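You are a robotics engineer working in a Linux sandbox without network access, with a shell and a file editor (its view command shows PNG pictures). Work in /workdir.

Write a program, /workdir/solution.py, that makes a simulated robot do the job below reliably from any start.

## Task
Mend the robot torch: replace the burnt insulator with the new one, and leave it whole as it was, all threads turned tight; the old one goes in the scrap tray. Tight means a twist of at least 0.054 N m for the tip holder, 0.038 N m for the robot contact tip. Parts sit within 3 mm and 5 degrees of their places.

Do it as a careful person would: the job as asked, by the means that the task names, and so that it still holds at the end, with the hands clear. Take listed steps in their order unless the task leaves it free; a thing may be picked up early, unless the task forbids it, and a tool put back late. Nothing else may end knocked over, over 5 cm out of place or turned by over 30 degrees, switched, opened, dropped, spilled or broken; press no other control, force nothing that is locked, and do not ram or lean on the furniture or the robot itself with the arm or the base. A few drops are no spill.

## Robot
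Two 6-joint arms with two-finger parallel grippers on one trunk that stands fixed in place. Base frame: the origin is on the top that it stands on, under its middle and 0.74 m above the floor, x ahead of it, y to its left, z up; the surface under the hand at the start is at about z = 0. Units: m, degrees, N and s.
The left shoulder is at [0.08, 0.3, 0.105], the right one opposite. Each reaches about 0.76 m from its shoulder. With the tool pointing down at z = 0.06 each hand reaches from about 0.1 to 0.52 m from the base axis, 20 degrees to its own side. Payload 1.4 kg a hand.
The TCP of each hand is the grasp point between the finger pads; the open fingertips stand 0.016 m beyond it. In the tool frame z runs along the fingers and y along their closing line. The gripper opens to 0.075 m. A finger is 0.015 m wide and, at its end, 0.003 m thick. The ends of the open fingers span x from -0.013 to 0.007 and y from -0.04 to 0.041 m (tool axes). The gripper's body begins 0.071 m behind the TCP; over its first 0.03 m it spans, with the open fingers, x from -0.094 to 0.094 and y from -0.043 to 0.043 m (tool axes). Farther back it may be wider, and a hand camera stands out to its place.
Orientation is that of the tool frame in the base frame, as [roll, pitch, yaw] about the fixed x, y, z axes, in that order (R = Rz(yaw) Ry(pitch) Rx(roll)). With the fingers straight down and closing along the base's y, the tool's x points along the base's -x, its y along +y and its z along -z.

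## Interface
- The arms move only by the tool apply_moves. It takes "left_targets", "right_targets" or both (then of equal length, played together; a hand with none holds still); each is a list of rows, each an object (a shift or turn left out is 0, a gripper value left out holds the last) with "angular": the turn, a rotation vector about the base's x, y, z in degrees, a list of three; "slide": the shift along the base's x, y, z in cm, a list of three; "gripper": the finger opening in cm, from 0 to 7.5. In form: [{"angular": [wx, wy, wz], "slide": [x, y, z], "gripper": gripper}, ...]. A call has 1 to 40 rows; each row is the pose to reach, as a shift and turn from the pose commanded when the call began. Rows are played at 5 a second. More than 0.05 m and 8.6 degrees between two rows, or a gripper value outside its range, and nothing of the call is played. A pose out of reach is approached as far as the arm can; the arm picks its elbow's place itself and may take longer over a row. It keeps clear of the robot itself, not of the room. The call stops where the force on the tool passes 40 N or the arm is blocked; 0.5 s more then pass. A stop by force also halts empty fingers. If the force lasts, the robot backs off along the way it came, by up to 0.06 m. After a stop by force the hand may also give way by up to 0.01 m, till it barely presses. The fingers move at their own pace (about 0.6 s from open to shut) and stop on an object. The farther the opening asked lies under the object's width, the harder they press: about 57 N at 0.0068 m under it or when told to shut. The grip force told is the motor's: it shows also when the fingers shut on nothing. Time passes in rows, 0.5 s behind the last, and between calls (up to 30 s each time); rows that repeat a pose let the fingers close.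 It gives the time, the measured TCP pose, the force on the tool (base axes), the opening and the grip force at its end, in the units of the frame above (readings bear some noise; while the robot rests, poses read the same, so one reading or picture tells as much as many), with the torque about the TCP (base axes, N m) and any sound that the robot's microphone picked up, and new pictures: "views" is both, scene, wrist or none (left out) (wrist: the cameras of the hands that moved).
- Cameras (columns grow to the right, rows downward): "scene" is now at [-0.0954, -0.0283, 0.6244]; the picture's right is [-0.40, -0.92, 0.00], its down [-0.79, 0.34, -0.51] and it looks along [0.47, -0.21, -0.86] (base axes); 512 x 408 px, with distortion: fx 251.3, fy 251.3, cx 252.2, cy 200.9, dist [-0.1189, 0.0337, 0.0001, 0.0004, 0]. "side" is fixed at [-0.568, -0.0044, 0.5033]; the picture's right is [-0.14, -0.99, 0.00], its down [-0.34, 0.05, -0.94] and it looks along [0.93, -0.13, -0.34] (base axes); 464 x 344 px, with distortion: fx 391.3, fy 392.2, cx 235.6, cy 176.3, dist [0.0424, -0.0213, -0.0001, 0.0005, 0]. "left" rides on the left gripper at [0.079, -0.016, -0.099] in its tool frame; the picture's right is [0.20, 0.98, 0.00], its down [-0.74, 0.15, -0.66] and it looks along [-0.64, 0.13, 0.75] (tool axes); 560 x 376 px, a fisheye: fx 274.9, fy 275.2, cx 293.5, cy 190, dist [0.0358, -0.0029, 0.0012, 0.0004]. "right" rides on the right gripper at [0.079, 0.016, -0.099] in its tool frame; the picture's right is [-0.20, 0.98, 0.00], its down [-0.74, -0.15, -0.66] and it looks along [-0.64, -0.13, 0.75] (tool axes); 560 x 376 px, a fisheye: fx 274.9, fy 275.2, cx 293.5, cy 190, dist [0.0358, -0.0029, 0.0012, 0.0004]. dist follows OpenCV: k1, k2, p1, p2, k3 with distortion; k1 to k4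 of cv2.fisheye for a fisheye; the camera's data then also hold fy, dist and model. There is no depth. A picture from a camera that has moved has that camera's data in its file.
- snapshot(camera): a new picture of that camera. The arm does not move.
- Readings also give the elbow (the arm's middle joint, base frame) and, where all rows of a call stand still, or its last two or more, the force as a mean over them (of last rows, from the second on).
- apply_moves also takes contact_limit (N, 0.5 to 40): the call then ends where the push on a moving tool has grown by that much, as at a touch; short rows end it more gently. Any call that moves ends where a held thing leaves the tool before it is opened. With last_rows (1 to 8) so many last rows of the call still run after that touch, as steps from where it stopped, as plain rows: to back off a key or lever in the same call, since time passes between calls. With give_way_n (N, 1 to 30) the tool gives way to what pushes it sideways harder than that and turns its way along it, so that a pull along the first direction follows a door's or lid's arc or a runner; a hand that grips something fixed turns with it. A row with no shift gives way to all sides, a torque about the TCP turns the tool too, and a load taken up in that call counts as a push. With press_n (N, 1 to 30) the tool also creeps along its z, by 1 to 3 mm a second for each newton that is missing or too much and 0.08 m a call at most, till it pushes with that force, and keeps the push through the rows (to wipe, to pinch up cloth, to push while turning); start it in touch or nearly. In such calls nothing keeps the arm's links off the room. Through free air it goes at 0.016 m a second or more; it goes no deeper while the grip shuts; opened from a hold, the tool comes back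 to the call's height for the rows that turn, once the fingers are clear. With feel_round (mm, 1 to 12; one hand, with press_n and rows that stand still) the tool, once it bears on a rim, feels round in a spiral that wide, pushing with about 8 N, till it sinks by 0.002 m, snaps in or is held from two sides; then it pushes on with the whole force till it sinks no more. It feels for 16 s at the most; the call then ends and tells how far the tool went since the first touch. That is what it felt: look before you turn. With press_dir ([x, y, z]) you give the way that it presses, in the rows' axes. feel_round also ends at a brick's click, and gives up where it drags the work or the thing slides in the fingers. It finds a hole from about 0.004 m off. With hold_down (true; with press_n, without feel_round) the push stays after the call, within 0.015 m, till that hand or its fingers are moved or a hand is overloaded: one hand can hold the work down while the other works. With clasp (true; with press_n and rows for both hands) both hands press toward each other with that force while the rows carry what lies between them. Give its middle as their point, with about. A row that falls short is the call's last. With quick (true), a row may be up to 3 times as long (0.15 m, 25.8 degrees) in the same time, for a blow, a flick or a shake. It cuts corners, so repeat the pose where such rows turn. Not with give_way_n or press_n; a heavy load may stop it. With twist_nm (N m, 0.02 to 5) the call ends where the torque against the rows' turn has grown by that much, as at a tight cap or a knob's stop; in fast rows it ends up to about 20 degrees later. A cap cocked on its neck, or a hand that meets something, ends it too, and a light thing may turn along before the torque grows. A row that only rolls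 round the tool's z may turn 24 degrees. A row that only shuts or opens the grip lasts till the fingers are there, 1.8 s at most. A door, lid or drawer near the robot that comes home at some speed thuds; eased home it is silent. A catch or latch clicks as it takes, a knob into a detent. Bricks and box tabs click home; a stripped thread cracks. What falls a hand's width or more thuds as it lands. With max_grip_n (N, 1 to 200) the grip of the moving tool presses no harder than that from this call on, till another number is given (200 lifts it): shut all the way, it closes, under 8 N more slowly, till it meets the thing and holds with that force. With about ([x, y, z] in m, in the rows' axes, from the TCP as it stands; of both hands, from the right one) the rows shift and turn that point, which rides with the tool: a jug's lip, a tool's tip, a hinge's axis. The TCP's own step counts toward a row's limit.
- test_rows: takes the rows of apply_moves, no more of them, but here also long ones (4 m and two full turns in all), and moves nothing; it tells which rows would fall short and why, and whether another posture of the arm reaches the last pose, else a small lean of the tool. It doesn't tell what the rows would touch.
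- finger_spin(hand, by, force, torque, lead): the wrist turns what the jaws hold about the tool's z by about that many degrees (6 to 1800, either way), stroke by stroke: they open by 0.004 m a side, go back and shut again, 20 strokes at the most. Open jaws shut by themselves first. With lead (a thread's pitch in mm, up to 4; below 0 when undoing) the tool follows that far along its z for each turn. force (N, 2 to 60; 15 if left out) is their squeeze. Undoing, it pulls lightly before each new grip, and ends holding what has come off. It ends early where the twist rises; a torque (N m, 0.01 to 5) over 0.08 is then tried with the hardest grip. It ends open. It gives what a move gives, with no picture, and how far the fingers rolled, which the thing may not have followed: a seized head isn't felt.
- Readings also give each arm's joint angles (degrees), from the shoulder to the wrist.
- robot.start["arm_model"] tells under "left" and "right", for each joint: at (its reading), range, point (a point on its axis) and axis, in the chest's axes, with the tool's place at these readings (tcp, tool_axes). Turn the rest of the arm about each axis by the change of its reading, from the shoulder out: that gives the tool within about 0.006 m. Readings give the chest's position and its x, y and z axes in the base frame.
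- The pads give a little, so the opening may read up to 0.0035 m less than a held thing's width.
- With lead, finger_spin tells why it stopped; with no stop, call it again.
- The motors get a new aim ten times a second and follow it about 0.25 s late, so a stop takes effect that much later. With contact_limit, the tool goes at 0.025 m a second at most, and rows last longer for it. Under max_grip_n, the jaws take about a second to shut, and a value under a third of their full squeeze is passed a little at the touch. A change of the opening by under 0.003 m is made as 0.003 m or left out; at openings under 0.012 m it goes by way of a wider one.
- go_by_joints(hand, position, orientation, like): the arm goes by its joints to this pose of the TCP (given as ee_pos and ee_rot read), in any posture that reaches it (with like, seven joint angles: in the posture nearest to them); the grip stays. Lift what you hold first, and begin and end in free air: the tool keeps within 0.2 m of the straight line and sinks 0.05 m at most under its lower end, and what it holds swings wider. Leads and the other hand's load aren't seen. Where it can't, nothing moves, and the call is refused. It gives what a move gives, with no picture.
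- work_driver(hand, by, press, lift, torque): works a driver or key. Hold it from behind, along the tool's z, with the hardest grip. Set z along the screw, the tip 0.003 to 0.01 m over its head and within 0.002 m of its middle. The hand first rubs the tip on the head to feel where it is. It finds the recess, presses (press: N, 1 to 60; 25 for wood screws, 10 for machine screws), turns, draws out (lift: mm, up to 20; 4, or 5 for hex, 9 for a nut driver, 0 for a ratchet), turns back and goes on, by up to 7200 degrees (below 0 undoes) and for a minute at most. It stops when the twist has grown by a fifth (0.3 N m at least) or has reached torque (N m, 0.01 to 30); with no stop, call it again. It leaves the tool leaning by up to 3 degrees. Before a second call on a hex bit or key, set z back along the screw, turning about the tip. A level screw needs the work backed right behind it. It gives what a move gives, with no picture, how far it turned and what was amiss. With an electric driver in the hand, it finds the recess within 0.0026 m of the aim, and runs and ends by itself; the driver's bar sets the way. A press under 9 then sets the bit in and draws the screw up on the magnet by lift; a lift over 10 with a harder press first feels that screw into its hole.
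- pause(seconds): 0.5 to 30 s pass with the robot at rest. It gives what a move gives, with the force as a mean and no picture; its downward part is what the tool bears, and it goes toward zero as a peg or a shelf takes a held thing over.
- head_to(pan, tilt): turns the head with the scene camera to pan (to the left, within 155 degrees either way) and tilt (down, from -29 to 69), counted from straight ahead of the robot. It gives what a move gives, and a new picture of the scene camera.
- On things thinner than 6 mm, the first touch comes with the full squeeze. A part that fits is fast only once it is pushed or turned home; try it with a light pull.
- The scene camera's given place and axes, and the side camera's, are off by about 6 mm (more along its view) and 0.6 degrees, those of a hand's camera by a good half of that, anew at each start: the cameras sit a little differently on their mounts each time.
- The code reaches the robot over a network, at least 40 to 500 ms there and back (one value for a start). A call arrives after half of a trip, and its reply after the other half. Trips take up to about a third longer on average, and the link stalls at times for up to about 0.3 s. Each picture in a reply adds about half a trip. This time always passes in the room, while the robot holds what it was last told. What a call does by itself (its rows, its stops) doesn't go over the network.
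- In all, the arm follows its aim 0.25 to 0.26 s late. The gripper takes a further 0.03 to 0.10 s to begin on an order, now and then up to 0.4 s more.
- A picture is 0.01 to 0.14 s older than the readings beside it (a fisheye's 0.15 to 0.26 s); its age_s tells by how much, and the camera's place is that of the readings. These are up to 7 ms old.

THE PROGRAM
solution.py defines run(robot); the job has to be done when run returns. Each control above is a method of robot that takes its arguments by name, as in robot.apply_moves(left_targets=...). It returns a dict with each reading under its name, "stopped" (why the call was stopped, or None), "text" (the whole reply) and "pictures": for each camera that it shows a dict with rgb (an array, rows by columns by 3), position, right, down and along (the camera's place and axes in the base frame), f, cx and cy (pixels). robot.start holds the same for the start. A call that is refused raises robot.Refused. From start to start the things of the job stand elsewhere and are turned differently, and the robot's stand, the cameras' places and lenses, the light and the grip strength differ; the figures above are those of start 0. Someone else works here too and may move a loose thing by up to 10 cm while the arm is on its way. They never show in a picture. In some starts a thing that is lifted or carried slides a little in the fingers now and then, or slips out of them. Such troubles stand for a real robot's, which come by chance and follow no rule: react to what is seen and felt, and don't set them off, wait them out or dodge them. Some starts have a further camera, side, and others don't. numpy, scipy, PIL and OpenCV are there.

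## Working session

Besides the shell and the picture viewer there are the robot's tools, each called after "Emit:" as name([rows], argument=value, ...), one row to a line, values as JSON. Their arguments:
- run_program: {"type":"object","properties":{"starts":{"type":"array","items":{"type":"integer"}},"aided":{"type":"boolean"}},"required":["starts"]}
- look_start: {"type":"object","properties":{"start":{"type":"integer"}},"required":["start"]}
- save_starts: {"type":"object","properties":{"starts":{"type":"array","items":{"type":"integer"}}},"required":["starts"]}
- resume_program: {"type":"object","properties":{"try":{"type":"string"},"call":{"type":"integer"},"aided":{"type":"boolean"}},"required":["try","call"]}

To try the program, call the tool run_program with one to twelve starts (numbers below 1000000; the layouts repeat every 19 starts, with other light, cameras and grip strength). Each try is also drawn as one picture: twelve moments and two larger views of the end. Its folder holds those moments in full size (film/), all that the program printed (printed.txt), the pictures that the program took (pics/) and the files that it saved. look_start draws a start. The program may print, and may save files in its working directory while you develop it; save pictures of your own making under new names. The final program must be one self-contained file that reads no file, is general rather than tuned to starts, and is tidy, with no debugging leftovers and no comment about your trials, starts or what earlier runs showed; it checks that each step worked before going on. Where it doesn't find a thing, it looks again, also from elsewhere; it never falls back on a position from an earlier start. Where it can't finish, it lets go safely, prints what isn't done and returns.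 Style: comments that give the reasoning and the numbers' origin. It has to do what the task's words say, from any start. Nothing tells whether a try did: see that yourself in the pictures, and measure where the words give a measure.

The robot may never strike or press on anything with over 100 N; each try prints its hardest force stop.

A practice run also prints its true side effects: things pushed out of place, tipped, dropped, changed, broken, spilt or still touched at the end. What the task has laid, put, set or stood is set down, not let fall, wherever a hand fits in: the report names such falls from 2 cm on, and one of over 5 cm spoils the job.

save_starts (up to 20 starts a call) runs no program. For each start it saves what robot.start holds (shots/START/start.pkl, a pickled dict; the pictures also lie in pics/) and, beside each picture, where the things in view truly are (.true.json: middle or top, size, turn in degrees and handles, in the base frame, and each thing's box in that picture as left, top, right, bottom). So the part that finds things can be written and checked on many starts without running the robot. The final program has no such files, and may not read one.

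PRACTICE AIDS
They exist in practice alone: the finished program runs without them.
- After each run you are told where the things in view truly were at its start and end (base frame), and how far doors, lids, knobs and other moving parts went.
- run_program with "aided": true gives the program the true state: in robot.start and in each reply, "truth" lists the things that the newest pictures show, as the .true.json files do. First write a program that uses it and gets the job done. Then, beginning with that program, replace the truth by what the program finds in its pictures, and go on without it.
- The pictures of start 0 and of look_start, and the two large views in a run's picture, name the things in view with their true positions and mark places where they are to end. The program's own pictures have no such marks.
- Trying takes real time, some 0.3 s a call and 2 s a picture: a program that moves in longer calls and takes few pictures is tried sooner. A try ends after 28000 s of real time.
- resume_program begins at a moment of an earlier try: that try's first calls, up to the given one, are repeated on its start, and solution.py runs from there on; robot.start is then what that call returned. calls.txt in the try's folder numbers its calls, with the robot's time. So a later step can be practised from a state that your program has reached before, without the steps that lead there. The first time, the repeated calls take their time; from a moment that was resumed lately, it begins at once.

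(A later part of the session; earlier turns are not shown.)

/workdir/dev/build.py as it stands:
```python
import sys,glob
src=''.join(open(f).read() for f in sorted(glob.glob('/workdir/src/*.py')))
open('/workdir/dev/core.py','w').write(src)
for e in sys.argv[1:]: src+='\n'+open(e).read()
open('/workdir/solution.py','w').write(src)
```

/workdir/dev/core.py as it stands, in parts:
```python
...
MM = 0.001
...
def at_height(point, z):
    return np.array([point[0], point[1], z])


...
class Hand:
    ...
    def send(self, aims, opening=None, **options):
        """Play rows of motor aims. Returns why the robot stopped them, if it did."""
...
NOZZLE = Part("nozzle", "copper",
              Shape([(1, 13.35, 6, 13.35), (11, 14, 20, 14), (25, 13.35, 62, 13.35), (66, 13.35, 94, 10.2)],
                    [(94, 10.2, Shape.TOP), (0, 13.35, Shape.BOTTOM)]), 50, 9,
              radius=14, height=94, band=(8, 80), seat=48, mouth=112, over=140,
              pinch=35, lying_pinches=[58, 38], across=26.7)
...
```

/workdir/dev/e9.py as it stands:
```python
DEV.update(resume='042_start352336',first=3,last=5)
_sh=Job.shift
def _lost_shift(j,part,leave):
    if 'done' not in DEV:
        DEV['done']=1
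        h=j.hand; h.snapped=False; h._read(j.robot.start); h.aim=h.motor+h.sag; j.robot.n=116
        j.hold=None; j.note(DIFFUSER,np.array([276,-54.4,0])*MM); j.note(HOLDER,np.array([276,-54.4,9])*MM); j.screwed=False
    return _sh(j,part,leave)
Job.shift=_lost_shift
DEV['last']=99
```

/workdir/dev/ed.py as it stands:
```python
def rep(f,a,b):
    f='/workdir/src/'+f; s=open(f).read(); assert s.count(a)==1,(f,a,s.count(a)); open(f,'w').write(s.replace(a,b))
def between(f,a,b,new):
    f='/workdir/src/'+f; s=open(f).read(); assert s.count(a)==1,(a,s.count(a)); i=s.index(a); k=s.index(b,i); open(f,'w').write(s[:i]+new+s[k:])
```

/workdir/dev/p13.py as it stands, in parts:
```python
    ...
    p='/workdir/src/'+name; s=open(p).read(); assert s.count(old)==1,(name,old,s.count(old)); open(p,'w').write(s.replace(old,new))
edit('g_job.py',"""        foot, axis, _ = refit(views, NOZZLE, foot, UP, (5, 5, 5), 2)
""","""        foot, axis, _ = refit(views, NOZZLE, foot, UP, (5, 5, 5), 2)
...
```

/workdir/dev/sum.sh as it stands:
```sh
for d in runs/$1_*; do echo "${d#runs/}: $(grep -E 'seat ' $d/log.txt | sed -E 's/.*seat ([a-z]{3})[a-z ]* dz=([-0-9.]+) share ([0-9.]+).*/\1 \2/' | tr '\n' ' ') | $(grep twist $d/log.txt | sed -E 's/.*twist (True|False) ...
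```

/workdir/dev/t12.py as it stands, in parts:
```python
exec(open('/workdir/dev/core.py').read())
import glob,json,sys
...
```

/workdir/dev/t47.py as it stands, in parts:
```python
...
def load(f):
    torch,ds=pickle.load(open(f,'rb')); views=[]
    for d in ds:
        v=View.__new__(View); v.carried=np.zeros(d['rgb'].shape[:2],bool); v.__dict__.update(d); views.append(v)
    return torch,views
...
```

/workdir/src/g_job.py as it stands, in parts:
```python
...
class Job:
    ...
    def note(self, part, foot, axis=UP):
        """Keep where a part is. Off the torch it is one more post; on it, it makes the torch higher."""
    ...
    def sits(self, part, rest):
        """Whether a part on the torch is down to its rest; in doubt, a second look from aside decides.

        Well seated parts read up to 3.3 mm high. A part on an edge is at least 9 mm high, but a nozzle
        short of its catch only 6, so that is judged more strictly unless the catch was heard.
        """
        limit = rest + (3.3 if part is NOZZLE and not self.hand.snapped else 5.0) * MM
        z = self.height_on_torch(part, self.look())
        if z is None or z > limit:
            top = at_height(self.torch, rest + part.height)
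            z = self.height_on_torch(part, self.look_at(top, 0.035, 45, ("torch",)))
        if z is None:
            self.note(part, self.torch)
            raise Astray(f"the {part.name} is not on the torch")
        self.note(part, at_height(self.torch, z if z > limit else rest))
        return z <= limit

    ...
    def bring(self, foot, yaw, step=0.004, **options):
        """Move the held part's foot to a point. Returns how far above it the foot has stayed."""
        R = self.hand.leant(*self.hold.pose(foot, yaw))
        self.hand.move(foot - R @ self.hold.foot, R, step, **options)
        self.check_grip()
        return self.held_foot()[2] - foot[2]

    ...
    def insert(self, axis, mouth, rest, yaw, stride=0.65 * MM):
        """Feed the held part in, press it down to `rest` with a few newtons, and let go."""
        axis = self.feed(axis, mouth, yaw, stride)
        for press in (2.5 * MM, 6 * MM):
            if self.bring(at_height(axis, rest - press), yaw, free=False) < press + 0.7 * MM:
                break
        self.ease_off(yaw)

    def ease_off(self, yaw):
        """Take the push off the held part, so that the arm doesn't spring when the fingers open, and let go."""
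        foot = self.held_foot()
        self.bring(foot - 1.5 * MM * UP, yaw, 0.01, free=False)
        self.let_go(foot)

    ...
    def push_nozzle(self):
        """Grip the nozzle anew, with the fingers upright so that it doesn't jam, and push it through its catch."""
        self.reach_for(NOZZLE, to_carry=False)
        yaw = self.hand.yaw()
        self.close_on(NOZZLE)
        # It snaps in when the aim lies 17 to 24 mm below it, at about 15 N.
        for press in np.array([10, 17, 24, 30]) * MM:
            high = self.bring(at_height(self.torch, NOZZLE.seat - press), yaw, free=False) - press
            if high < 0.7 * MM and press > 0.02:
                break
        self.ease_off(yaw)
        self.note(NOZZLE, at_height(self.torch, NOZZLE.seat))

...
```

```bash
cd /workdir && cat dev/ed.py && cat > dev/p14.py <<'E'
import sys; sys.path.insert(0,'/workdir/dev')
from ed import *
rep('g_job.py','''        # It snaps in when the aim lies 17 to 24 mm below it, at about 15 N.
        for press in np.array([10, 17, 24, 30]) * MM:
            high = self.bring(at_height(self.torch, NOZZLE.seat - press), yaw, free=False) - press
            if high < 0.7 * MM and press > 0.02:
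                break
''','''        # It snaps in when the aim lies 17 to 30 mm below its seat, at about 15 N. The arm gives under that load,
        # so its reading can't tell the last 3 mm: the push goes on till the catch is heard.
        for press in np.array([10, 17, 24, 30, 36, 42]) * MM:
            stopped = self.hand.reply["stopped"]
            if stopped or (self.hand.snapped and press > 0.025):
                break
            self.bring(at_height(self.torch, NOZZLE.seat - press), yaw, free=False)
''')
rep('g_job.py','''        Well seated parts read up to 3.3 mm high. A part on an edge is at least 9 mm high, but a nozzle
        short of its catch only 6, so that is judged more strictly unless the catch was heard.
        """
        limit = rest + (3.3 if part is NOZZLE and not self.hand.snapped else 5.0) * MM
''','''        Well seated parts read up to 3.3 mm high, mostly under 1.4. A part on an edge is at least 9 mm high, but
        a nozzle short of its catch only 3 to 6, so that is judged more strictly unless the catch was heard.
        """
        limit = rest + (1.4 if part is NOZZLE and not self.hand.snapped else 5.0) * MM
''')
E
python3 dev/p14.py; sed -n '/def push_nozzle/,/self.note/p' src/g_job.py; python3 dev/t12.py 045; cat dev/t12.py; ls runs/045_start172479/*.ck
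```

```text
def rep(f,a,b):
    f='/workdir/src/'+f; s=open(f).read(); assert s.count(a)==1,(f,a,s.count(a)); open(f,'w').write(s.replace(a,b))
def between(f,a,b,new):
    f='/workdir/src/'+f; s=open(f).read(); assert s.count(a)==1,(a,s.count(a)); i=s.index(a); k=s.index(b,i); open(f,'w').write(s[:i]+new+s[k:])
    def push_nozzle(self):
        """Grip the nozzle anew, with the fingers upright so that it doesn't jam, and push it through its catch."""
        self.reach_for(NOZZLE, to_carry=False)
        yaw = self.hand.yaw()
        self.close_on(NOZZLE)
        # It snaps in when the aim lies 17 to 30 mm below its seat, at about 15 N. The arm gives under that load,
        # so its reading can't tell the last 3 mm: the push goes on till the catch is heard.
        for press in np.array([10, 17, 24, 30, 36, 42]) * MM:
            stopped = self.hand.reply["stopped"]
            if stopped or (self.hand.snapped and press > 0.025):
                break
            self.bring(at_height(self.torch, NOZZLE.seat - press), yaw, free=False)
        self.ease_off(yaw)
        self.note(NOZZLE, at_height(self.torch, NOZZLE.seat))
exec(open('/workdir/dev/core.py').read())
import glob,json,sys
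ims=[]
for d in sorted(glob.glob('runs/%s_*'%sys.argv[1])):
    fs=[f for f in sorted(glob.glob(d+'/pics/*.png')) if 'scene' not in f and 'side' not in f]
    # the last picture that shows the red ring large, with something white above it
    best=None
    for f in fs[::-1][:14]:
        im=cv2.imread(f)[::-1,::-1]; b,g,r=[im[...,k].astype(int) for k in range(3)]
        m=((r>2.6*g)&(r>2.4*b)&(abs(g-b)<0.12*r+4)&(r>50)).astype(np.uint8); m[:120]=0; m[:,:200]=0; m[:,360:]=0
        n,_,st,c=cv2.connectedComponentsWithStats(m)
        if n>1 and st[1:,4].max()>60:
            k=1+st[1:,4].argmax(); x,y=c[k].astype(int); im=cv2.copyMakeBorder(np.ascontiguousarray(im),100,100,100,100,0)
            best=cv2.resize(im[y+100-95:y+100+45,x+100-45:x+100+45],None,fx=2.6,fy=2.6); break
    if best is None: best=np.zeros((364,234,3),np.uint8)
    cv2.putText(best,d.split('start')[1]+' '+f[-13:-4].strip('/'),(4,16),0,0.5,(0,255,255),1); ims.append(best)
cv2.imwrite('pics/a.png',np.vstack([np.hstack(ims[:6]),np.hstack(ims[6:12])]))
runs/045_start172479/1.ck
runs/045_start172479/2.ck
runs/045_start172479/3.ck
runs/045_start172479/4.ck
runs/045_start172479/5.ck
runs/045_start172479/6.ck
runs/045_start172479/7.ck
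runs/045_start172479/8.ck
runs/045_start172479/9.ck
```

View /workdir/pics/a.png

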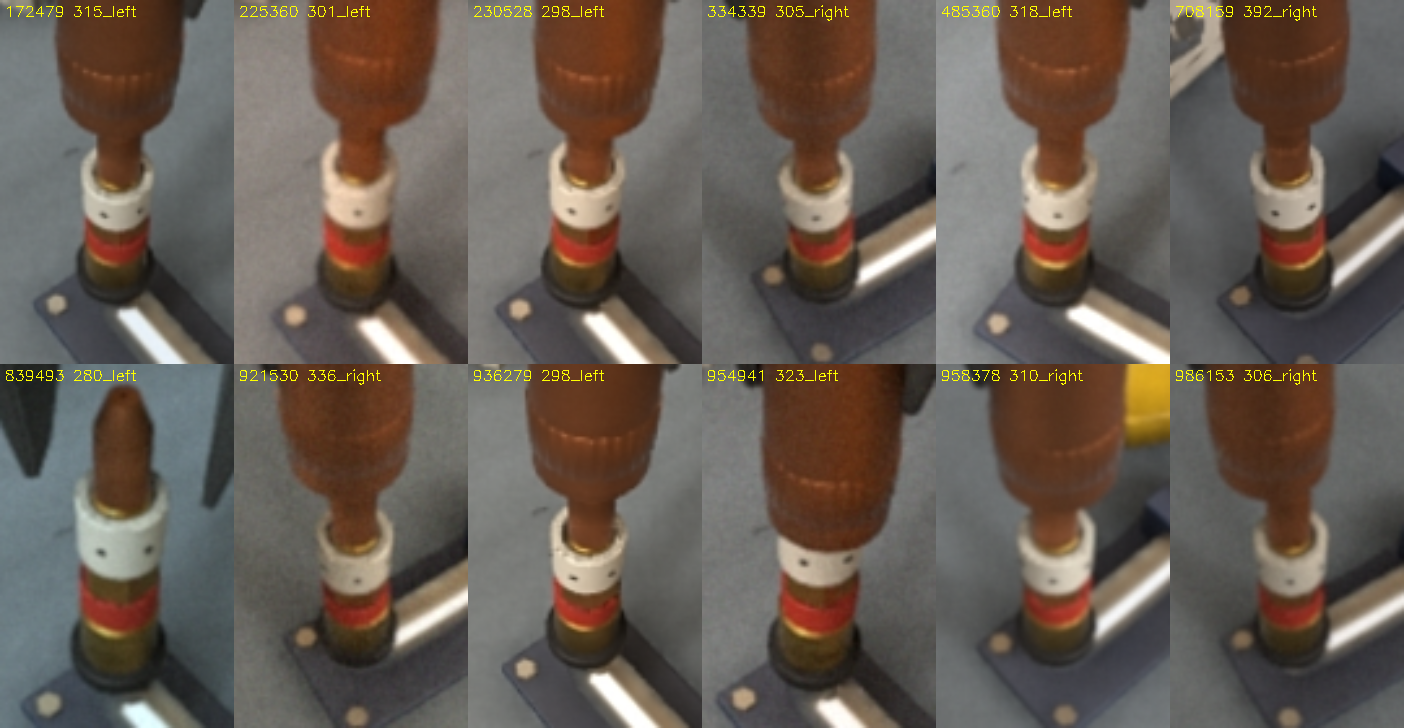

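```bash
cd /workdir && cat > dev/p15.py <<'E'
import sys; sys.path.insert(0,'/workdir/dev')
from ed import *
between('g_job.py','        # It snaps in when the aim lies','        self.ease_off(yaw)\n        self.note(NOZZLE','''        # It snaps in when the aim lies 17 to 30 mm below its seat, at about 15 N. The arm gives under that load,
        # so its reading can't tell the last 3 mm: the push goes on till one step after the catch is heard.
        for press in np.array([10, 17, 24, 30, 36, 42]) * MM:
            caught = self.hand.snapped
            self.bring(at_height(self.torch, NOZZLE.seat - press), yaw, free=False)
            if (caught and press > 0.02) or self.hand.reply["stopped"]:
                break
''')
E
python3 dev/p15.py; echo "DEV.update(resume='045_start172479',first=9)" > dev/e9.py; python3 dev/build.py dev/x.py dev/e9.py
```

```text
(no output)
```

Emit:
resume_program(try="045_start172479", call=260)

```text
start 172479: the program ran to its end; ended at 638 s after 37 calls; force stops 0; side effects: none; picture: runs/046_start172479/film.png
truly, at the start (base frame, m): new insulator middle [0.452, 0.442, 0.006], turned 53.0 degrees; robot contact tip middle [0.384, 0.267, 0.123], turned -135.0 degrees; long gas nozzle middle [0.384, 0.267, 0.095], turned -135.0 degrees; scrap top [0.135, 0.113, 0.004], turned -167.0 degrees; scrap tray middle [0.135, 0.113, 0.013], turned -167.0 degrees; leaflet middle [0.669, 0.098, 0.133], turned -133.0 degrees; parts block middle [0.578, 0.379, 0.009], turned -109.0 degrees
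truly, at the end (base frame, m): new insulator middle [0.384, 0.267, 0.076], turned 26.0 degrees; robot contact tip middle [0.384, 0.267, 0.123], turned 41.0 degrees; long gas nozzle middle [0.384, 0.267, 0.095], turned -136.0 degrees; burnt insulator middle [0.135, 0.114, 0.01], turned 113.0 degrees; scrap top [0.135, 0.113, 0.004], turned -167.0 degrees; parts block middle [0.578, 0.379, 0.009], turned -109.0 degrees; leaflet middle [0.669, 0.098, 0.133], turned -133.0 degrees; scrap tray middle [0.135, 0.113, 0.013], turned -167.0 degrees
The torch is mended.
```

```bash
cd /workdir; cut -c1-150 runs/046_start172479/log.txt; python3 - <<'E'
import pickle,numpy as np
np.set_printoptions(precision=1,suppress=True,linewidth=150)
for e in pickle.load(open('runs/046_start172479/send.pkl','rb'))[-13:]: print(e['n'],e['p']*1000,e['F'],e['w'],e['stop'])
E
for s in 708159 921530; do grep -E ">>>|CHANGED|seat|heard" runs/045_start$s/log.txt | cut -c1-170; echo; done; grep -c CHANGED runs/045*/log.txt | tr '\n' ' '
```

```text
9 push on the nozzle (call 260, real 0s)
  [264|576s] inspect nozzle at [296.53 369.33  44.  ] -> foot [296.23 368.81   0.  ] axis [-0. -0.  1.] share 0.96
  [268|583s] grip nozzle w=26.2 lean 10.1 tilt 0 yaw -0 at [296.43 369.75   0.41]
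  [270|586s] hold nozzle d=[ 0.08  0.05 -0.36] a=[-0.07 -0.9 ] s=0.86
  [272|591s] hold nozzle d=[ 0.03  0.05 -0.37] a=[-0.03 -0.92] s=0.86
  [280|606s] let go at [387.29 265.63  54.17] r=0.31
  [280|606s] pecks 1: (-0.9 -0.4 -0.7) dz=6.2
  [286|617s] grip nozzle w=26.2 lean -4.9 tilt 0 yaw 0 at [387.1  265.28  54.17]
    ![290] t=626.4 ['heard: snap']
  [293|632s] let go at [389.98 264.83  44.46] r=0.31
  [295|634s] seat nozzle dz=0.5 share 0.86
>>> The torch is mended.
end real 171s cpu 2s mem 140MB
285 [389.5 265.  106.1] [-0.4 -0.4  0.1] 0.0402 None
286 [389.3 265.1 106. ] [ 1.6 -0.3  1.4] 0.0262 None
287 [389.  265.1 103.7] [ 3.   0.6 10. ] 0.0262 None
288 [388.9 265.1 103.2] [ 2.7  0.6 11.4] 0.0262 None
289 [388.9 264.8 102.5] [ 4.  -0.3 16.4] 0.0262 None
290 [389.  264.9  97. ] [-0.1  1.  13.6] 0.0262 None
291 [388.9 264.9  96.4] [-0.3  0.7 15.7] 0.0261 None
292 [389.8 264.8  98.9] [-2.6 -0.2  1.2] 0.0261 None
293 [390.1 264.6  99. ] [-1.4 -0.1  0.2] 0.0411 None
294 [389.7 264.8 117.3] [-1.6  0.  -1.5] 0.0411 None
295 [389.7 264.8 117.3] [-1.2  0.8 -1.2] 0.0411 None
296 [389.9 264.8 117.4] [-1.1  0.6 -1.2] 0.055 None
297 [391.2 264.3 188. ] [-0.4 -1.1 -0.5] 0.055 None
    ![32] t=63.6 ['heard: pop']
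  [166|368s] seat new insulator dz=1.0 share 0.65
  [190|411s] seat tip holder dz=3.7 share 0.74
  [228|548s] seat tip holder dz=0.1 share 0.70
    ![247] t=587.8 ['heard: thud', 'e held thing left the tool; the commanded pose is now the measured one']
>>> Trying again: the diffuser left the fingers.
  [259|620s] seat diffuser dz=3.3 share 0.00
>>> Trying again: the diffuser is not standing.
>>> Trying again: the diffuser needs a better hold.
  [330|770s] seat diffuser dz=0.6 share 0.52
    ![359] t=830.2 ['heard: snap']
  [364|838s] seat nozzle dz=-0.1 share 0.84
>>> The torch is mended.

    ![31] t=62.4 ['heard: pop']
  [167|380s] seat new insulator dz=0.6 share 0.68
  [187|418s] seat tip holder dz=3.7 share 0.68
  [225|548s] seat tip holder dz=0.2 share 0.70
  [249|599s] seat diffuser dz=18.9 share 0.00
  [275|660s] seat diffuser dz=-0.2 share 0.42
    ![306] t=724.0 ['heard: snap']
  [310|729s] seat nozzle dz=0.4 share 0.73
>>> The torch is mended.

runs/045_start172479/log.txt:0 runs/045_start225360/log.txt:0 runs/045_start230528/log.txt:0 runs/045_start334339/log.txt:0 runs/045_start485360/log.txt:0 runs/045_start708159/log.txt:0 runs/045_start839493/log.txt:0 runs/045_start921530/log.txt:0 runs/045_start936279/log.txt:0 runs/045_start954941/log.txt:0 runs/045_start958378/log.txt:0 runs/045_start986153/log.txt:0 
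```

```bash
cd /workdir && python3 dev/build.py && cp solution.py final_d.py && python3 dev/build.py dev/x.py
```

```text
(no output)
```

Emit:
run_program(starts=[393290,530826,364089,198635,793158,346797,786095,424487,519386,339162,745223,666012])

```text
start 393290: the program ran to its end; ended at 641 s after 284 calls; force stops 0; side effects: none; picture: runs/047_start393290/film.png
truly, at the start (base frame, m): new insulator middle [0.237, -0.32, 0.006], turned 92.0 degrees; robot contact tip middle [0.299, -0.182, 0.123], turned -45.0 degrees; long gas nozzle middle [0.299, -0.182, 0.095], turned -45.0 degrees; scrap top [0.445, -0.44, 0.004], turned -18.0 degrees; magnifying glass middle [0.204, 0.43, 0.009], turned -20.0 degrees; scrap tray middle [0.445, -0.44, 0.013], turned -18.0 degrees; parts block middle [0.258, -0.068, 0.009], turned -53.0 degrees; leaflet middle [0.49, 0.047, 0.133], turned -50.0 degrees
truly, at the end (base frame, m): new insulator middle [0.299, -0.182, 0.076], turned 128.0 degrees; robot contact tip middle [0.299, -0.182, 0.123], turned -166.0 degrees; long gas nozzle middle [0.299, -0.181, 0.095], turned 61.0 degrees; burnt insulator middle [0.44, -0.437, 0.01], turned -152.0 degrees; scrap top [0.445, -0.44, 0.004], turned -18.0 degrees; magnifying glass middle [0.204, 0.43, 0.009], turned -20.0 degrees; parts block middle [0.258, -0.068, 0.009], turned -53.0 degrees; leaflet middle [0.49, 0.047, 0.133], turned -50.0 degrees; scrap tray middle [0.445, -0.44, 0.013], turned -18.0 degrees
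The torch is mended.

start 530826: the program ran to its end; ended at 599 s after 280 calls; force stops 0; side effects: none; picture: runs/047_start530826/film.png
truly, at the start (base frame, m): new insulator middle [0.164, -0.002, 0.006], turned -40.0 degrees; robot contact tip middle [0.299, -0.182, 0.123], turned -45.0 degrees; long gas nozzle middle [0.299, -0.182, 0.095], turned -45.0 degrees; scrap top [0.383, -0.119, 0.004], turned -124.0 degrees; scrap tray middle [0.383, -0.119, 0.013], turned -124.0 degrees; parts block middle [0.257, 0.037, 0.009], turned -40.0 degrees; magnifying glass middle [0.204, 0.43, 0.009], turned -20.0 degrees; leaflet middle [0.617, -0.059, 0.133], turned -49.0 degrees
truly, at the end (base frame, m): new insulator middle [0.299, -0.181, 0.076], turned -80.0 degrees; robot contact tip middle [0.299, -0.182, 0.123], turned 133.0 degrees; long gas nozzle middle [0.299, -0.182, 0.095], turned -45.0 degrees; burnt insulator middle [0.383, -0.122, 0.01], turned -102.0 degrees; scrap top [0.383, -0.119, 0.004], turned -124.0 degrees; scrap tray middle [0.383, -0.119, 0.013], turned -124.0 degrees; parts block middle [0.257, 0.037, 0.009], turned -40.0 degrees; magnifying glass middle [0.204, 0.43, 0.009], turned -20.0 degrees; leaflet middle [0.617, -0.059, 0.133], turned -49.0 degrees
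The torch is mended.

start 364089: the program ran to its end; ended at 647 s after 297 calls; force stops 0; side effects: none; picture: runs/047_start364089/film.png
truly, at the start (base frame, m): new insulator middle [0.226, -0.145, 0.006], turned -50.0 degrees; robot contact tip middle [0.299, -0.182, 0.123], turned -45.0 degrees; long gas nozzle middle [0.299, -0.182, 0.095], turned -45.0 degrees; scrap top [0.424, -0.428, 0.004], turned -16.0 degrees; scrap tray middle [0.424, -0.428, 0.013], turned -16.0 degrees; magnifying glass middle [0.204, 0.43, 0.009], turned -20.0 degrees; parts block middle [0.197, -0.04, 0.009], turned -61.0 degrees; leaflet middle [0.533, 0.031, 0.133], turned -38.0 degrees
truly, at the end (base frame, m): new insulator middle [0.299, -0.182, 0.076], turned -20.0 degrees; robot contact tip middle [0.299, -0.182, 0.123], turned 135.0 degrees; long gas nozzle middle [0.299, -0.182, 0.095], turned -46.0 degrees; burnt insulator middle [0.419, -0.427, 0.01], turned -32.0 degrees; scrap top [0.424, -0.428, 0.004], turned -16.0 degrees; magnifying glass middle [0.204, 0.43, 0.009], turned -20.0 degrees; parts block middle [0.197, -0.04, 0.009], turned -61.0 degrees; leaflet middle [0.533, 0.031, 0.133], turned -38.0 degrees; scrap tray middle [0.424, -0.428, 0.013], turned -16.0 degrees
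The torch is mended.

start 198635: the program ran to its end; ended at 714 s after 296 calls; force stops 0; side effects: none; picture: runs/047_start198635/film.png
truly, at the start (base frame, m): new insulator middle [0.237, -0.32, 0.006], turned 92.0 degrees; long gas nozzle middle [0.299, -0.182, 0.095], turned -45.0 degrees; scrap top [0.445, -0.44, 0.004], turned -18.0 degrees; magnifying glass middle [0.204, 0.43, 0.009], turned -20.0 degrees; scrap tray middle [0.445, -0.44, 0.013], turned -18.0 degrees; parts block middle [0.258, -0.068, 0.009], turned -53.0 degrees; leaflet middle [0.495, 0.045, 0.133], turned -50.0 degrees
truly, at the end (base frame, m): new insulator middle [0.299, -0.181, 0.076], turned 130.0 degrees; robot contact tip middle [0.299, -0.182, 0.123], turned 133.0 degrees; long gas nozzle middle [0.299, -0.182, 0.095], turned -47.0 degrees; burnt insulator middle [0.441, -0.437, 0.01], turned -32.0 degrees; scrap top [0.445, -0.44, 0.004], turned -18.0 degrees; magnifying glass middle [0.204, 0.43, 0.009], turned -20.0 degrees; parts block middle [0.258, -0.068, 0.009], turned -53.0 degrees; leaflet middle [0.495, 0.045, 0.133], turned -50.0 degrees; scrap tray middle [0.445, -0.44, 0.013], turned -18.0 degrees
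The torch is mended.

start 793158: the program ran to its end; ended at 671 s after 285 calls; force stops 0; side effects: none; picture: runs/047_start793158/film.png
truly, at the start (base frame, m): new insulator middle [0.404, 0.118, 0.006], turned 137.0 degrees; long gas nozzle middle [0.384, 0.267, 0.095], turned -135.0 degrees; scrap top [0.286, -0.013, 0.004], turned -157.0 degrees; scrap tray middle [0.286, -0.013, 0.013], turned -157.0 degrees; parts block middle [0.503, 0.417, 0.009], turned -152.0 degrees; leaflet middle [0.637, 0.081, 0.133], turned -140.0 degrees
truly, at the end (base frame, m): new insulator middle [0.384, 0.267, 0.076], turned 114.0 degrees; robot contact tip middle [0.384, 0.267, 0.123], turned 43.0 degrees; long gas nozzle middle [0.384, 0.267, 0.095], turned -137.0 degrees; burnt insulator middle [0.289, -0.018, 0.01], turned 177.0 degrees; scrap top [0.286, -0.013, 0.004], turned -157.0 degrees; scrap tray middle [0.286, -0.013, 0.013], turned -157.0 degrees; parts block middle [0.503, 0.417, 0.009], turned -152.0 degrees; leaflet middle [0.637, 0.081, 0.133], turned -140.0 degrees
The torch is mended.

start 346797: the program ran to its end; ended at 667 s after 285 calls; force stops 0; side effects: none; picture: runs/047_start346797/film.png
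truly, at the start (base frame, m): new insulator middle [0.237, -0.32, 0.006], turned 92.0 degrees; robot contact tip middle [0.299, -0.182, 0.123], turned -45.0 degrees; long gas nozzle middle [0.299, -0.182, 0.095], turned -45.0 degrees; scrap top [0.445, -0.44, 0.004], turned -18.0 degrees; magnifying glass middle [0.204, 0.43, 0.009], turned -20.0 degrees; scrap tray middle [0.445, -0.44, 0.013], turned -18.0 degrees; parts block middle [0.258, -0.068, 0.009], turned -53.0 degrees; leaflet middle [0.493, 0.045, 0.133], turned -50.0 degrees
truly, at the end (base frame, m): new insulator middle [0.299, -0.182, 0.076], turned 129.0 degrees; robot contact tip middle [0.299, -0.182, 0.123], turned -167.0 degrees; long gas nozzle middle [0.299, -0.182, 0.095], turned -48.0 degrees; burnt insulator middle [0.441, -0.437, 0.01], turned -32.0 degrees; scrap top [0.445, -0.44, 0.004], turned -18.0 degrees; magnifying glass middle [0.204, 0.43, 0.009], turned -20.0 degrees; parts block middle [0.258, -0.068, 0.009], turned -53.0 degrees; leaflet middle [0.493, 0.045, 0.133], turned -50.0 degrees; scrap tray middle [0.445, -0.44, 0.013], turned -18.0 degrees
Trying again: the nozzle has slid in the fingers.
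The torch is mended.

start 786095: the program ran to its end; ended at 675 s after 284 calls; force stops 0; side effects: none; picture: runs/047_start786095/film.png
truly, at the start (base frame, m): new insulator middle [0.28, 0.241, 0.006], turned -105.0 degrees; robot contact tip middle [0.313, 0.196, 0.123], turned -135.0 degrees; long gas nozzle middle [0.313, 0.196, 0.095], turned -135.0 degrees; scrap top [0.147, 0.137, 0.004], turned -112.0 degrees; parts block middle [0.484, 0.141, 0.009], turned -134.0 degrees; scrap tray middle [0.147, 0.137, 0.013], turned -112.0 degrees; leaflet middle [0.528, -0.051, 0.133], turned -137.0 degrees
truly, at the end (base frame, m): new insulator middle [0.313, 0.196, 0.076], turned -68.0 degrees; robot contact tip middle [0.313, 0.196, 0.123], turned 46.0 degrees; long gas nozzle middle [0.314, 0.196, 0.095], turned -132.0 degrees; burnt insulator middle [0.147, 0.143, 0.01], turned -130.0 degrees; scrap top [0.147, 0.137, 0.004], turned -112.0 degrees; parts block middle [0.484, 0.141, 0.009], turned -134.0 degrees; scrap tray middle [0.147, 0.137, 0.013], turned -112.0 degrees; leaflet middle [0.528, -0.051, 0.133], turned -137.0 degrees
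The torch is mended.

start 424487: the program ran to its end; ended at 670 s after 283 calls; force stops 0; side effects: none; picture: runs/047_start424487/film.png
truly, at the start (base frame, m): new insulator middle [0.28, 0.241, 0.006], turned -105.0 degrees; robot contact tip middle [0.313, 0.196, 0.123], turned -135.0 degrees; long gas nozzle middle [0.313, 0.196, 0.095], turned -135.0 degrees; scrap top [0.147, 0.137, 0.004], turned -112.0 degrees; parts block middle [0.484, 0.141, 0.009], turned -134.0 degrees; scrap tray middle [0.147, 0.137, 0.013], turned -112.0 degrees; leaflet middle [0.528, -0.051, 0.133], turned -137.0 degrees
truly, at the end (base frame, m): new insulator middle [0.313, 0.196, 0.076], turned -68.0 degrees; robot contact tip middle [0.313, 0.196, 0.123], turned 44.0 degrees; long gas nozzle middle [0.314, 0.196, 0.095], turned -132.0 degrees; burnt insulator middle [0.148, 0.14, 0.01], turned 79.0 degrees; scrap top [0.147, 0.137, 0.004], turned -112.0 degrees; parts block middle [0.484, 0.141, 0.009], turned -134.0 degrees; scrap tray middle [0.147, 0.137, 0.013], turned -112.0 degrees; leaflet middle [0.528, -0.051, 0.133], turned -137.0 degrees
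The torch is mended.

start 519386: the program ran to its end; ended at 834 s after 319 calls; force stops 0; side effects: none; picture: runs/047_start519386/film.png
truly, at the start (base frame, m): new insulator middle [0.194, -0.192, 0.006], turned 143.0 degrees; robot contact tip middle [0.299, -0.182, 0.123], turned -45.0 degrees; long gas nozzle middle [0.299, -0.182, 0.095], turned -45.0 degrees; scrap top [0.46, -0.398, 0.004], turned -47.0 degrees; scrap tray middle [0.46, -0.398, 0.013], turned -47.0 degrees; leaflet middle [0.554, -0.094, 0.133], turned -55.0 degrees; magnifying glass middle [0.204, 0.43, 0.009], turned -20.0 degrees; parts block middle [0.192, -0.055, 0.009], turned -22.0 degrees
truly, at the end (base frame, m): new insulator middle [0.299, -0.182, 0.076], turned 54.0 degrees; robot contact tip middle [0.299, -0.182, 0.123], turned 129.0 degrees; long gas nozzle middle [0.299, -0.181, 0.095], turned 44.0 degrees; burnt insulator middle [0.46, -0.391, 0.01], turned -25.0 degrees; scrap top [0.46, -0.398, 0.004], turned -47.0 degrees; parts block middle [0.192, -0.055, 0.009], turned -22.0 degrees; leaflet middle [0.554, -0.094, 0.133], turned -55.0 degrees; magnifying glass middle [0.204, 0.43, 0.009], turned -20.0 degrees; scrap tray middle [0.46, -0.398, 0.013], turned -47.0 degrees
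Trying again: the tip holder has slid in the fingers.
Trying again: the tip holder needs a better hold.
The torch is mended.

start 339162: the program ran to its end; ended at 626 s after 286 calls; force stops 0; side effects: none; picture: runs/047_start339162/film.png
truly, at the start (base frame, m): new insulator middle [0.334, 0.405, 0.006], turned -100.0 degrees; long gas nozzle middle [0.384, 0.267, 0.095], turned -135.0 degrees; scrap top [0.128, 0.102, 0.004], turned -168.0 degrees; scrap tray middle [0.128, 0.102, 0.013], turned -168.0 degrees; parts block middle [0.552, 0.334, 0.009], turned -152.0 degrees; leaflet middle [0.677, 0.117, 0.133], turned -125.0 degrees
truly, at the end (base frame, m): new insulator middle [0.384, 0.266, 0.076], turned -129.0 degrees; robot contact tip middle [0.384, 0.267, 0.123], turned 42.0 degrees; long gas nozzle middle [0.384, 0.266, 0.095], turned -138.0 degrees; burnt insulator middle [0.129, 0.102, 0.01], turned 139.0 degrees; scrap top [0.128, 0.102, 0.004], turned -168.0 degrees; parts block middle [0.552, 0.334, 0.009], turned -152.0 degrees; leaflet middle [0.677, 0.117, 0.133], turned -125.0 degrees; scrap tray middle [0.128, 0.102, 0.013], turned -168.0 degrees
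The torch is mended.

start 745223: the program ran to its end; ended at 690 s after 280 calls; force stops 0; side effects: none; picture: runs/047_start745223/film.png
truly, at the start (base frame, m): new insulator middle [0.293, 0.084, 0.006], turned -115.0 degrees; robot contact tip middle [0.313, 0.196, 0.123], turned -135.0 degrees; long gas nozzle middle [0.313, 0.196, 0.095], turned -135.0 degrees; scrap top [0.206, 0.021, 0.004], turned -126.0 degrees; parts block middle [0.515, 0.363, 0.009], turned -168.0 degrees; leaflet middle [0.569, 0.032, 0.133], turned -146.0 degrees; scrap tray middle [0.206, 0.021, 0.013], turned -126.0 degrees
truly, at the end (base frame, m): new insulator middle [0.313, 0.196, 0.076], turned -139.0 degrees; robot contact tip middle [0.313, 0.196, 0.123], turned 48.0 degrees; long gas nozzle middle [0.313, 0.196, 0.095], turned -133.0 degrees; burnt insulator middle [0.208, 0.02, 0.01], turned -144.0 degrees; scrap top [0.206, 0.021, 0.004], turned -126.0 degrees; scrap tray middle [0.206, 0.021, 0.013], turned -126.0 degrees; leaflet middle [0.569, 0.032, 0.133], turned -146.0 degrees; parts block middle [0.515, 0.363, 0.009], turned -168.0 degrees
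The torch is mended.

start 666012: the program ran to its end; ended at 596 s after 275 calls; force stops 0; side effects: none; picture: runs/047_start666012/film.png
truly, at the start (base frame, m): new insulator middle [0.293, 0.084, 0.006], turned -115.0 degrees; robot contact tip middle [0.313, 0.196, 0.123], turned -135.0 degrees; long gas nozzle middle [0.313, 0.196, 0.095], turned -135.0 degrees; scrap top [0.206, 0.021, 0.004], turned -126.0 degrees; parts block middle [0.515, 0.363, 0.009], turned -168.0 degrees; leaflet middle [0.569, 0.032, 0.133], turned -146.0 degrees; scrap tray middle [0.206, 0.021, 0.013], turned -126.0 degrees
truly, at the end (base frame, m): new insulator middle [0.313, 0.196, 0.076], turned -139.0 degrees; robot contact tip middle [0.313, 0.196, 0.123], turned -2.0 degrees; long gas nozzle middle [0.314, 0.196, 0.095], turned -129.0 degrees; burnt insulator middle [0.207, 0.018, 0.01], turned -140.0 degrees; scrap top [0.206, 0.021, 0.004], turned -126.0 degrees; scrap tray middle [0.206, 0.021, 0.013], turned -126.0 degrees; leaflet middle [0.569, 0.032, 0.133], turned -146.0 degrees; parts block middle [0.515, 0.363, 0.009], turned -168.0 degrees
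The torch is mended.
```

```bash
cd /workdir; bash dev/sum.sh 047; for s in 666012 745223; do sed -n '/^6 screw/,/^8 fit/p' runs/047_start$s/log.txt | grep -E "twist|grew|seat|pecks" | cut -c1-120; done; grep -h -B1 -A6 CHANGED runs/047_start{346797,519386}/log.txt | cut -c1-170
```

```text
047_start198635: new -1.4 tip 4.3 tip -0.4 dif 0.8 noz 0.6  | True True  | pecks 1 2 1 1 1 
047_start339162: new -1.1 tip 3.3 tip 0.0 dif 0.1 noz -0.6  | True True  | pecks 1 1 1 1 1 
047_start346797: new -1.8 tip 1.9 tip -0.2 dif 1.4 noz 1.3  | True True  | pecks 1 1 1 1 1 1 
047_start364089: new 1.2 tip 3.9 tip -0.1 dif 1.8 noz -0.3  | True True  | pecks 1 1 1 1 1 
047_start393290: new -1.5 tip 2.2 tip -0.0 dif 0.3 noz 1.2  | True True  | pecks 1 1 1 1 1 
047_start424487: new 1.6 tip 3.8 tip 0.5 dif -0.1 noz 0.6  | True True  | pecks 1 1 1 1 1 
047_start519386: new 0.1 tip 3.9 tip 0.3 dif 0.1 noz 0.7  | True True  | pecks 1 2 1 1 1 1 
047_start530826: new -0.1 tip 4.0 tip -0.0 dif 0.0 noz 0.6  | True True  | pecks 1 1 1 1 1 
047_start666012: new -3.0 tip 3.7 tip -0.8 dif -0.3 noz 0.8  | True True  | pecks 1 1 1 1 1 
047_start745223: new -2.0 tip 3.4 tip -0.0 dif 0.8 noz -0.9  | True True  | pecks 1 1 1 1 1 
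047_start786095: new 1.9 tip 3.5 tip 0.0 dif 0.2 noz 0.4  | True True  | pecks 1 1 1 1 1 
047_start793158: new -0.4 tip 3.6 tip -0.2 dif 0.4 noz 0.8  | True True  | pecks 1 1 1 1 1 
  [169|341s] pecks 1: (-0.3 0.4 0.9) dz=0.4
  [171|343s] seat tip holder dz=3.7 share 0.76
    ![196] t=451.5 ['e grew by the amount asked; the commanded pose is now the measured one']
  [206|465s] twist True lags [0.4 1.3 1.3 1.7 1.6 1.6 2.9 0.4]
  [209|469s] seat tip holder dz=-0.8 share 0.72
  [218|481s] twist True lags [0.3 0.1 0.1 0.8 0.7 0.9 1.3 0.1]
  [172|400s] pecks 1: (-0.1 -0.1 1.0) dz=0.5
  [174|402s] seat tip holder dz=3.4 share 0.73
    ![199] t=517.4 ['e grew by the amount asked; the commanded pose is now the measured one']
  [209|535s] twist True lags [0.4 1.4 1.2 1.7 1.9 1.3 3.  0.3]
  [212|540s] seat tip holder dz=-0.0 share 0.78
  [219|553s] twist True lags [0.1 0.8 0.3 0.  0.  0.9 1.3 0.2]
  [256|613s] hold nozzle d=[ 0.7  -0.23  1.94] a=[-0.49  2.52] s=0.72
  [262|622s] hold nozzle d=[ 1.31 -0.16  3.41] a=[-0.13  0.3 ] s=0.88 CHANGED
  [262|622s] pecks 1: (0.1 0.4 8.5)
>>> Trying again: the nozzle has slid in the fingers.
  [264|625s] hold nozzle d=[ 0.13  0.01 -0.12] a=[ 0.01 -0.12] s=0.89
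  [272|642s] let go at [ 312.46 -170.48   56.88] r=0.26
  [272|642s] pecks 1: (-1.1 -0.3 0.2) dz=8.9
  [275|648s] grip nozzle w=25.9 lean -4.9 tilt 0 yaw 0 at [ 311.68 -170.46   56.88]
--
  [165|424s] hold tip holder d=[-0.74  0.05 -0.3 ] a=[ 0.38 -1.84] s=0.66 | wide d=[-2.39 -0.21  1.86] a=[-0.45 -0.28] s=0.79
  [167|429s] hold tip holder d=[ 0.6  -0.02  2.41] a=[-0.38  0.86] s=0.32 | wide d=[ 0.14 -0.51 22.78] a=[0.62 0.29] s=0.72 CHANGED
>>> Trying again: the tip holder has slid in the fingers.
  [169|435s] hold tip holder d=[-0.63 -0.17  0.81] a=[-0.19  0.95] s=0.77
  [180|454s] let go at [ 253.6  -318.64    8.32] r=0.19
  [180|454s] pecks 1: (-1.5 0.1 -0.5) dz=-0.5
>>> Trying again: the tip holder needs a better hold.
  [186|475s] inspect tip holder at [ 251.82 -319.55   61.83] -> foot [ 250.97 -320.11    8.83] axis [-0.  0.  1.] share 0.72
```

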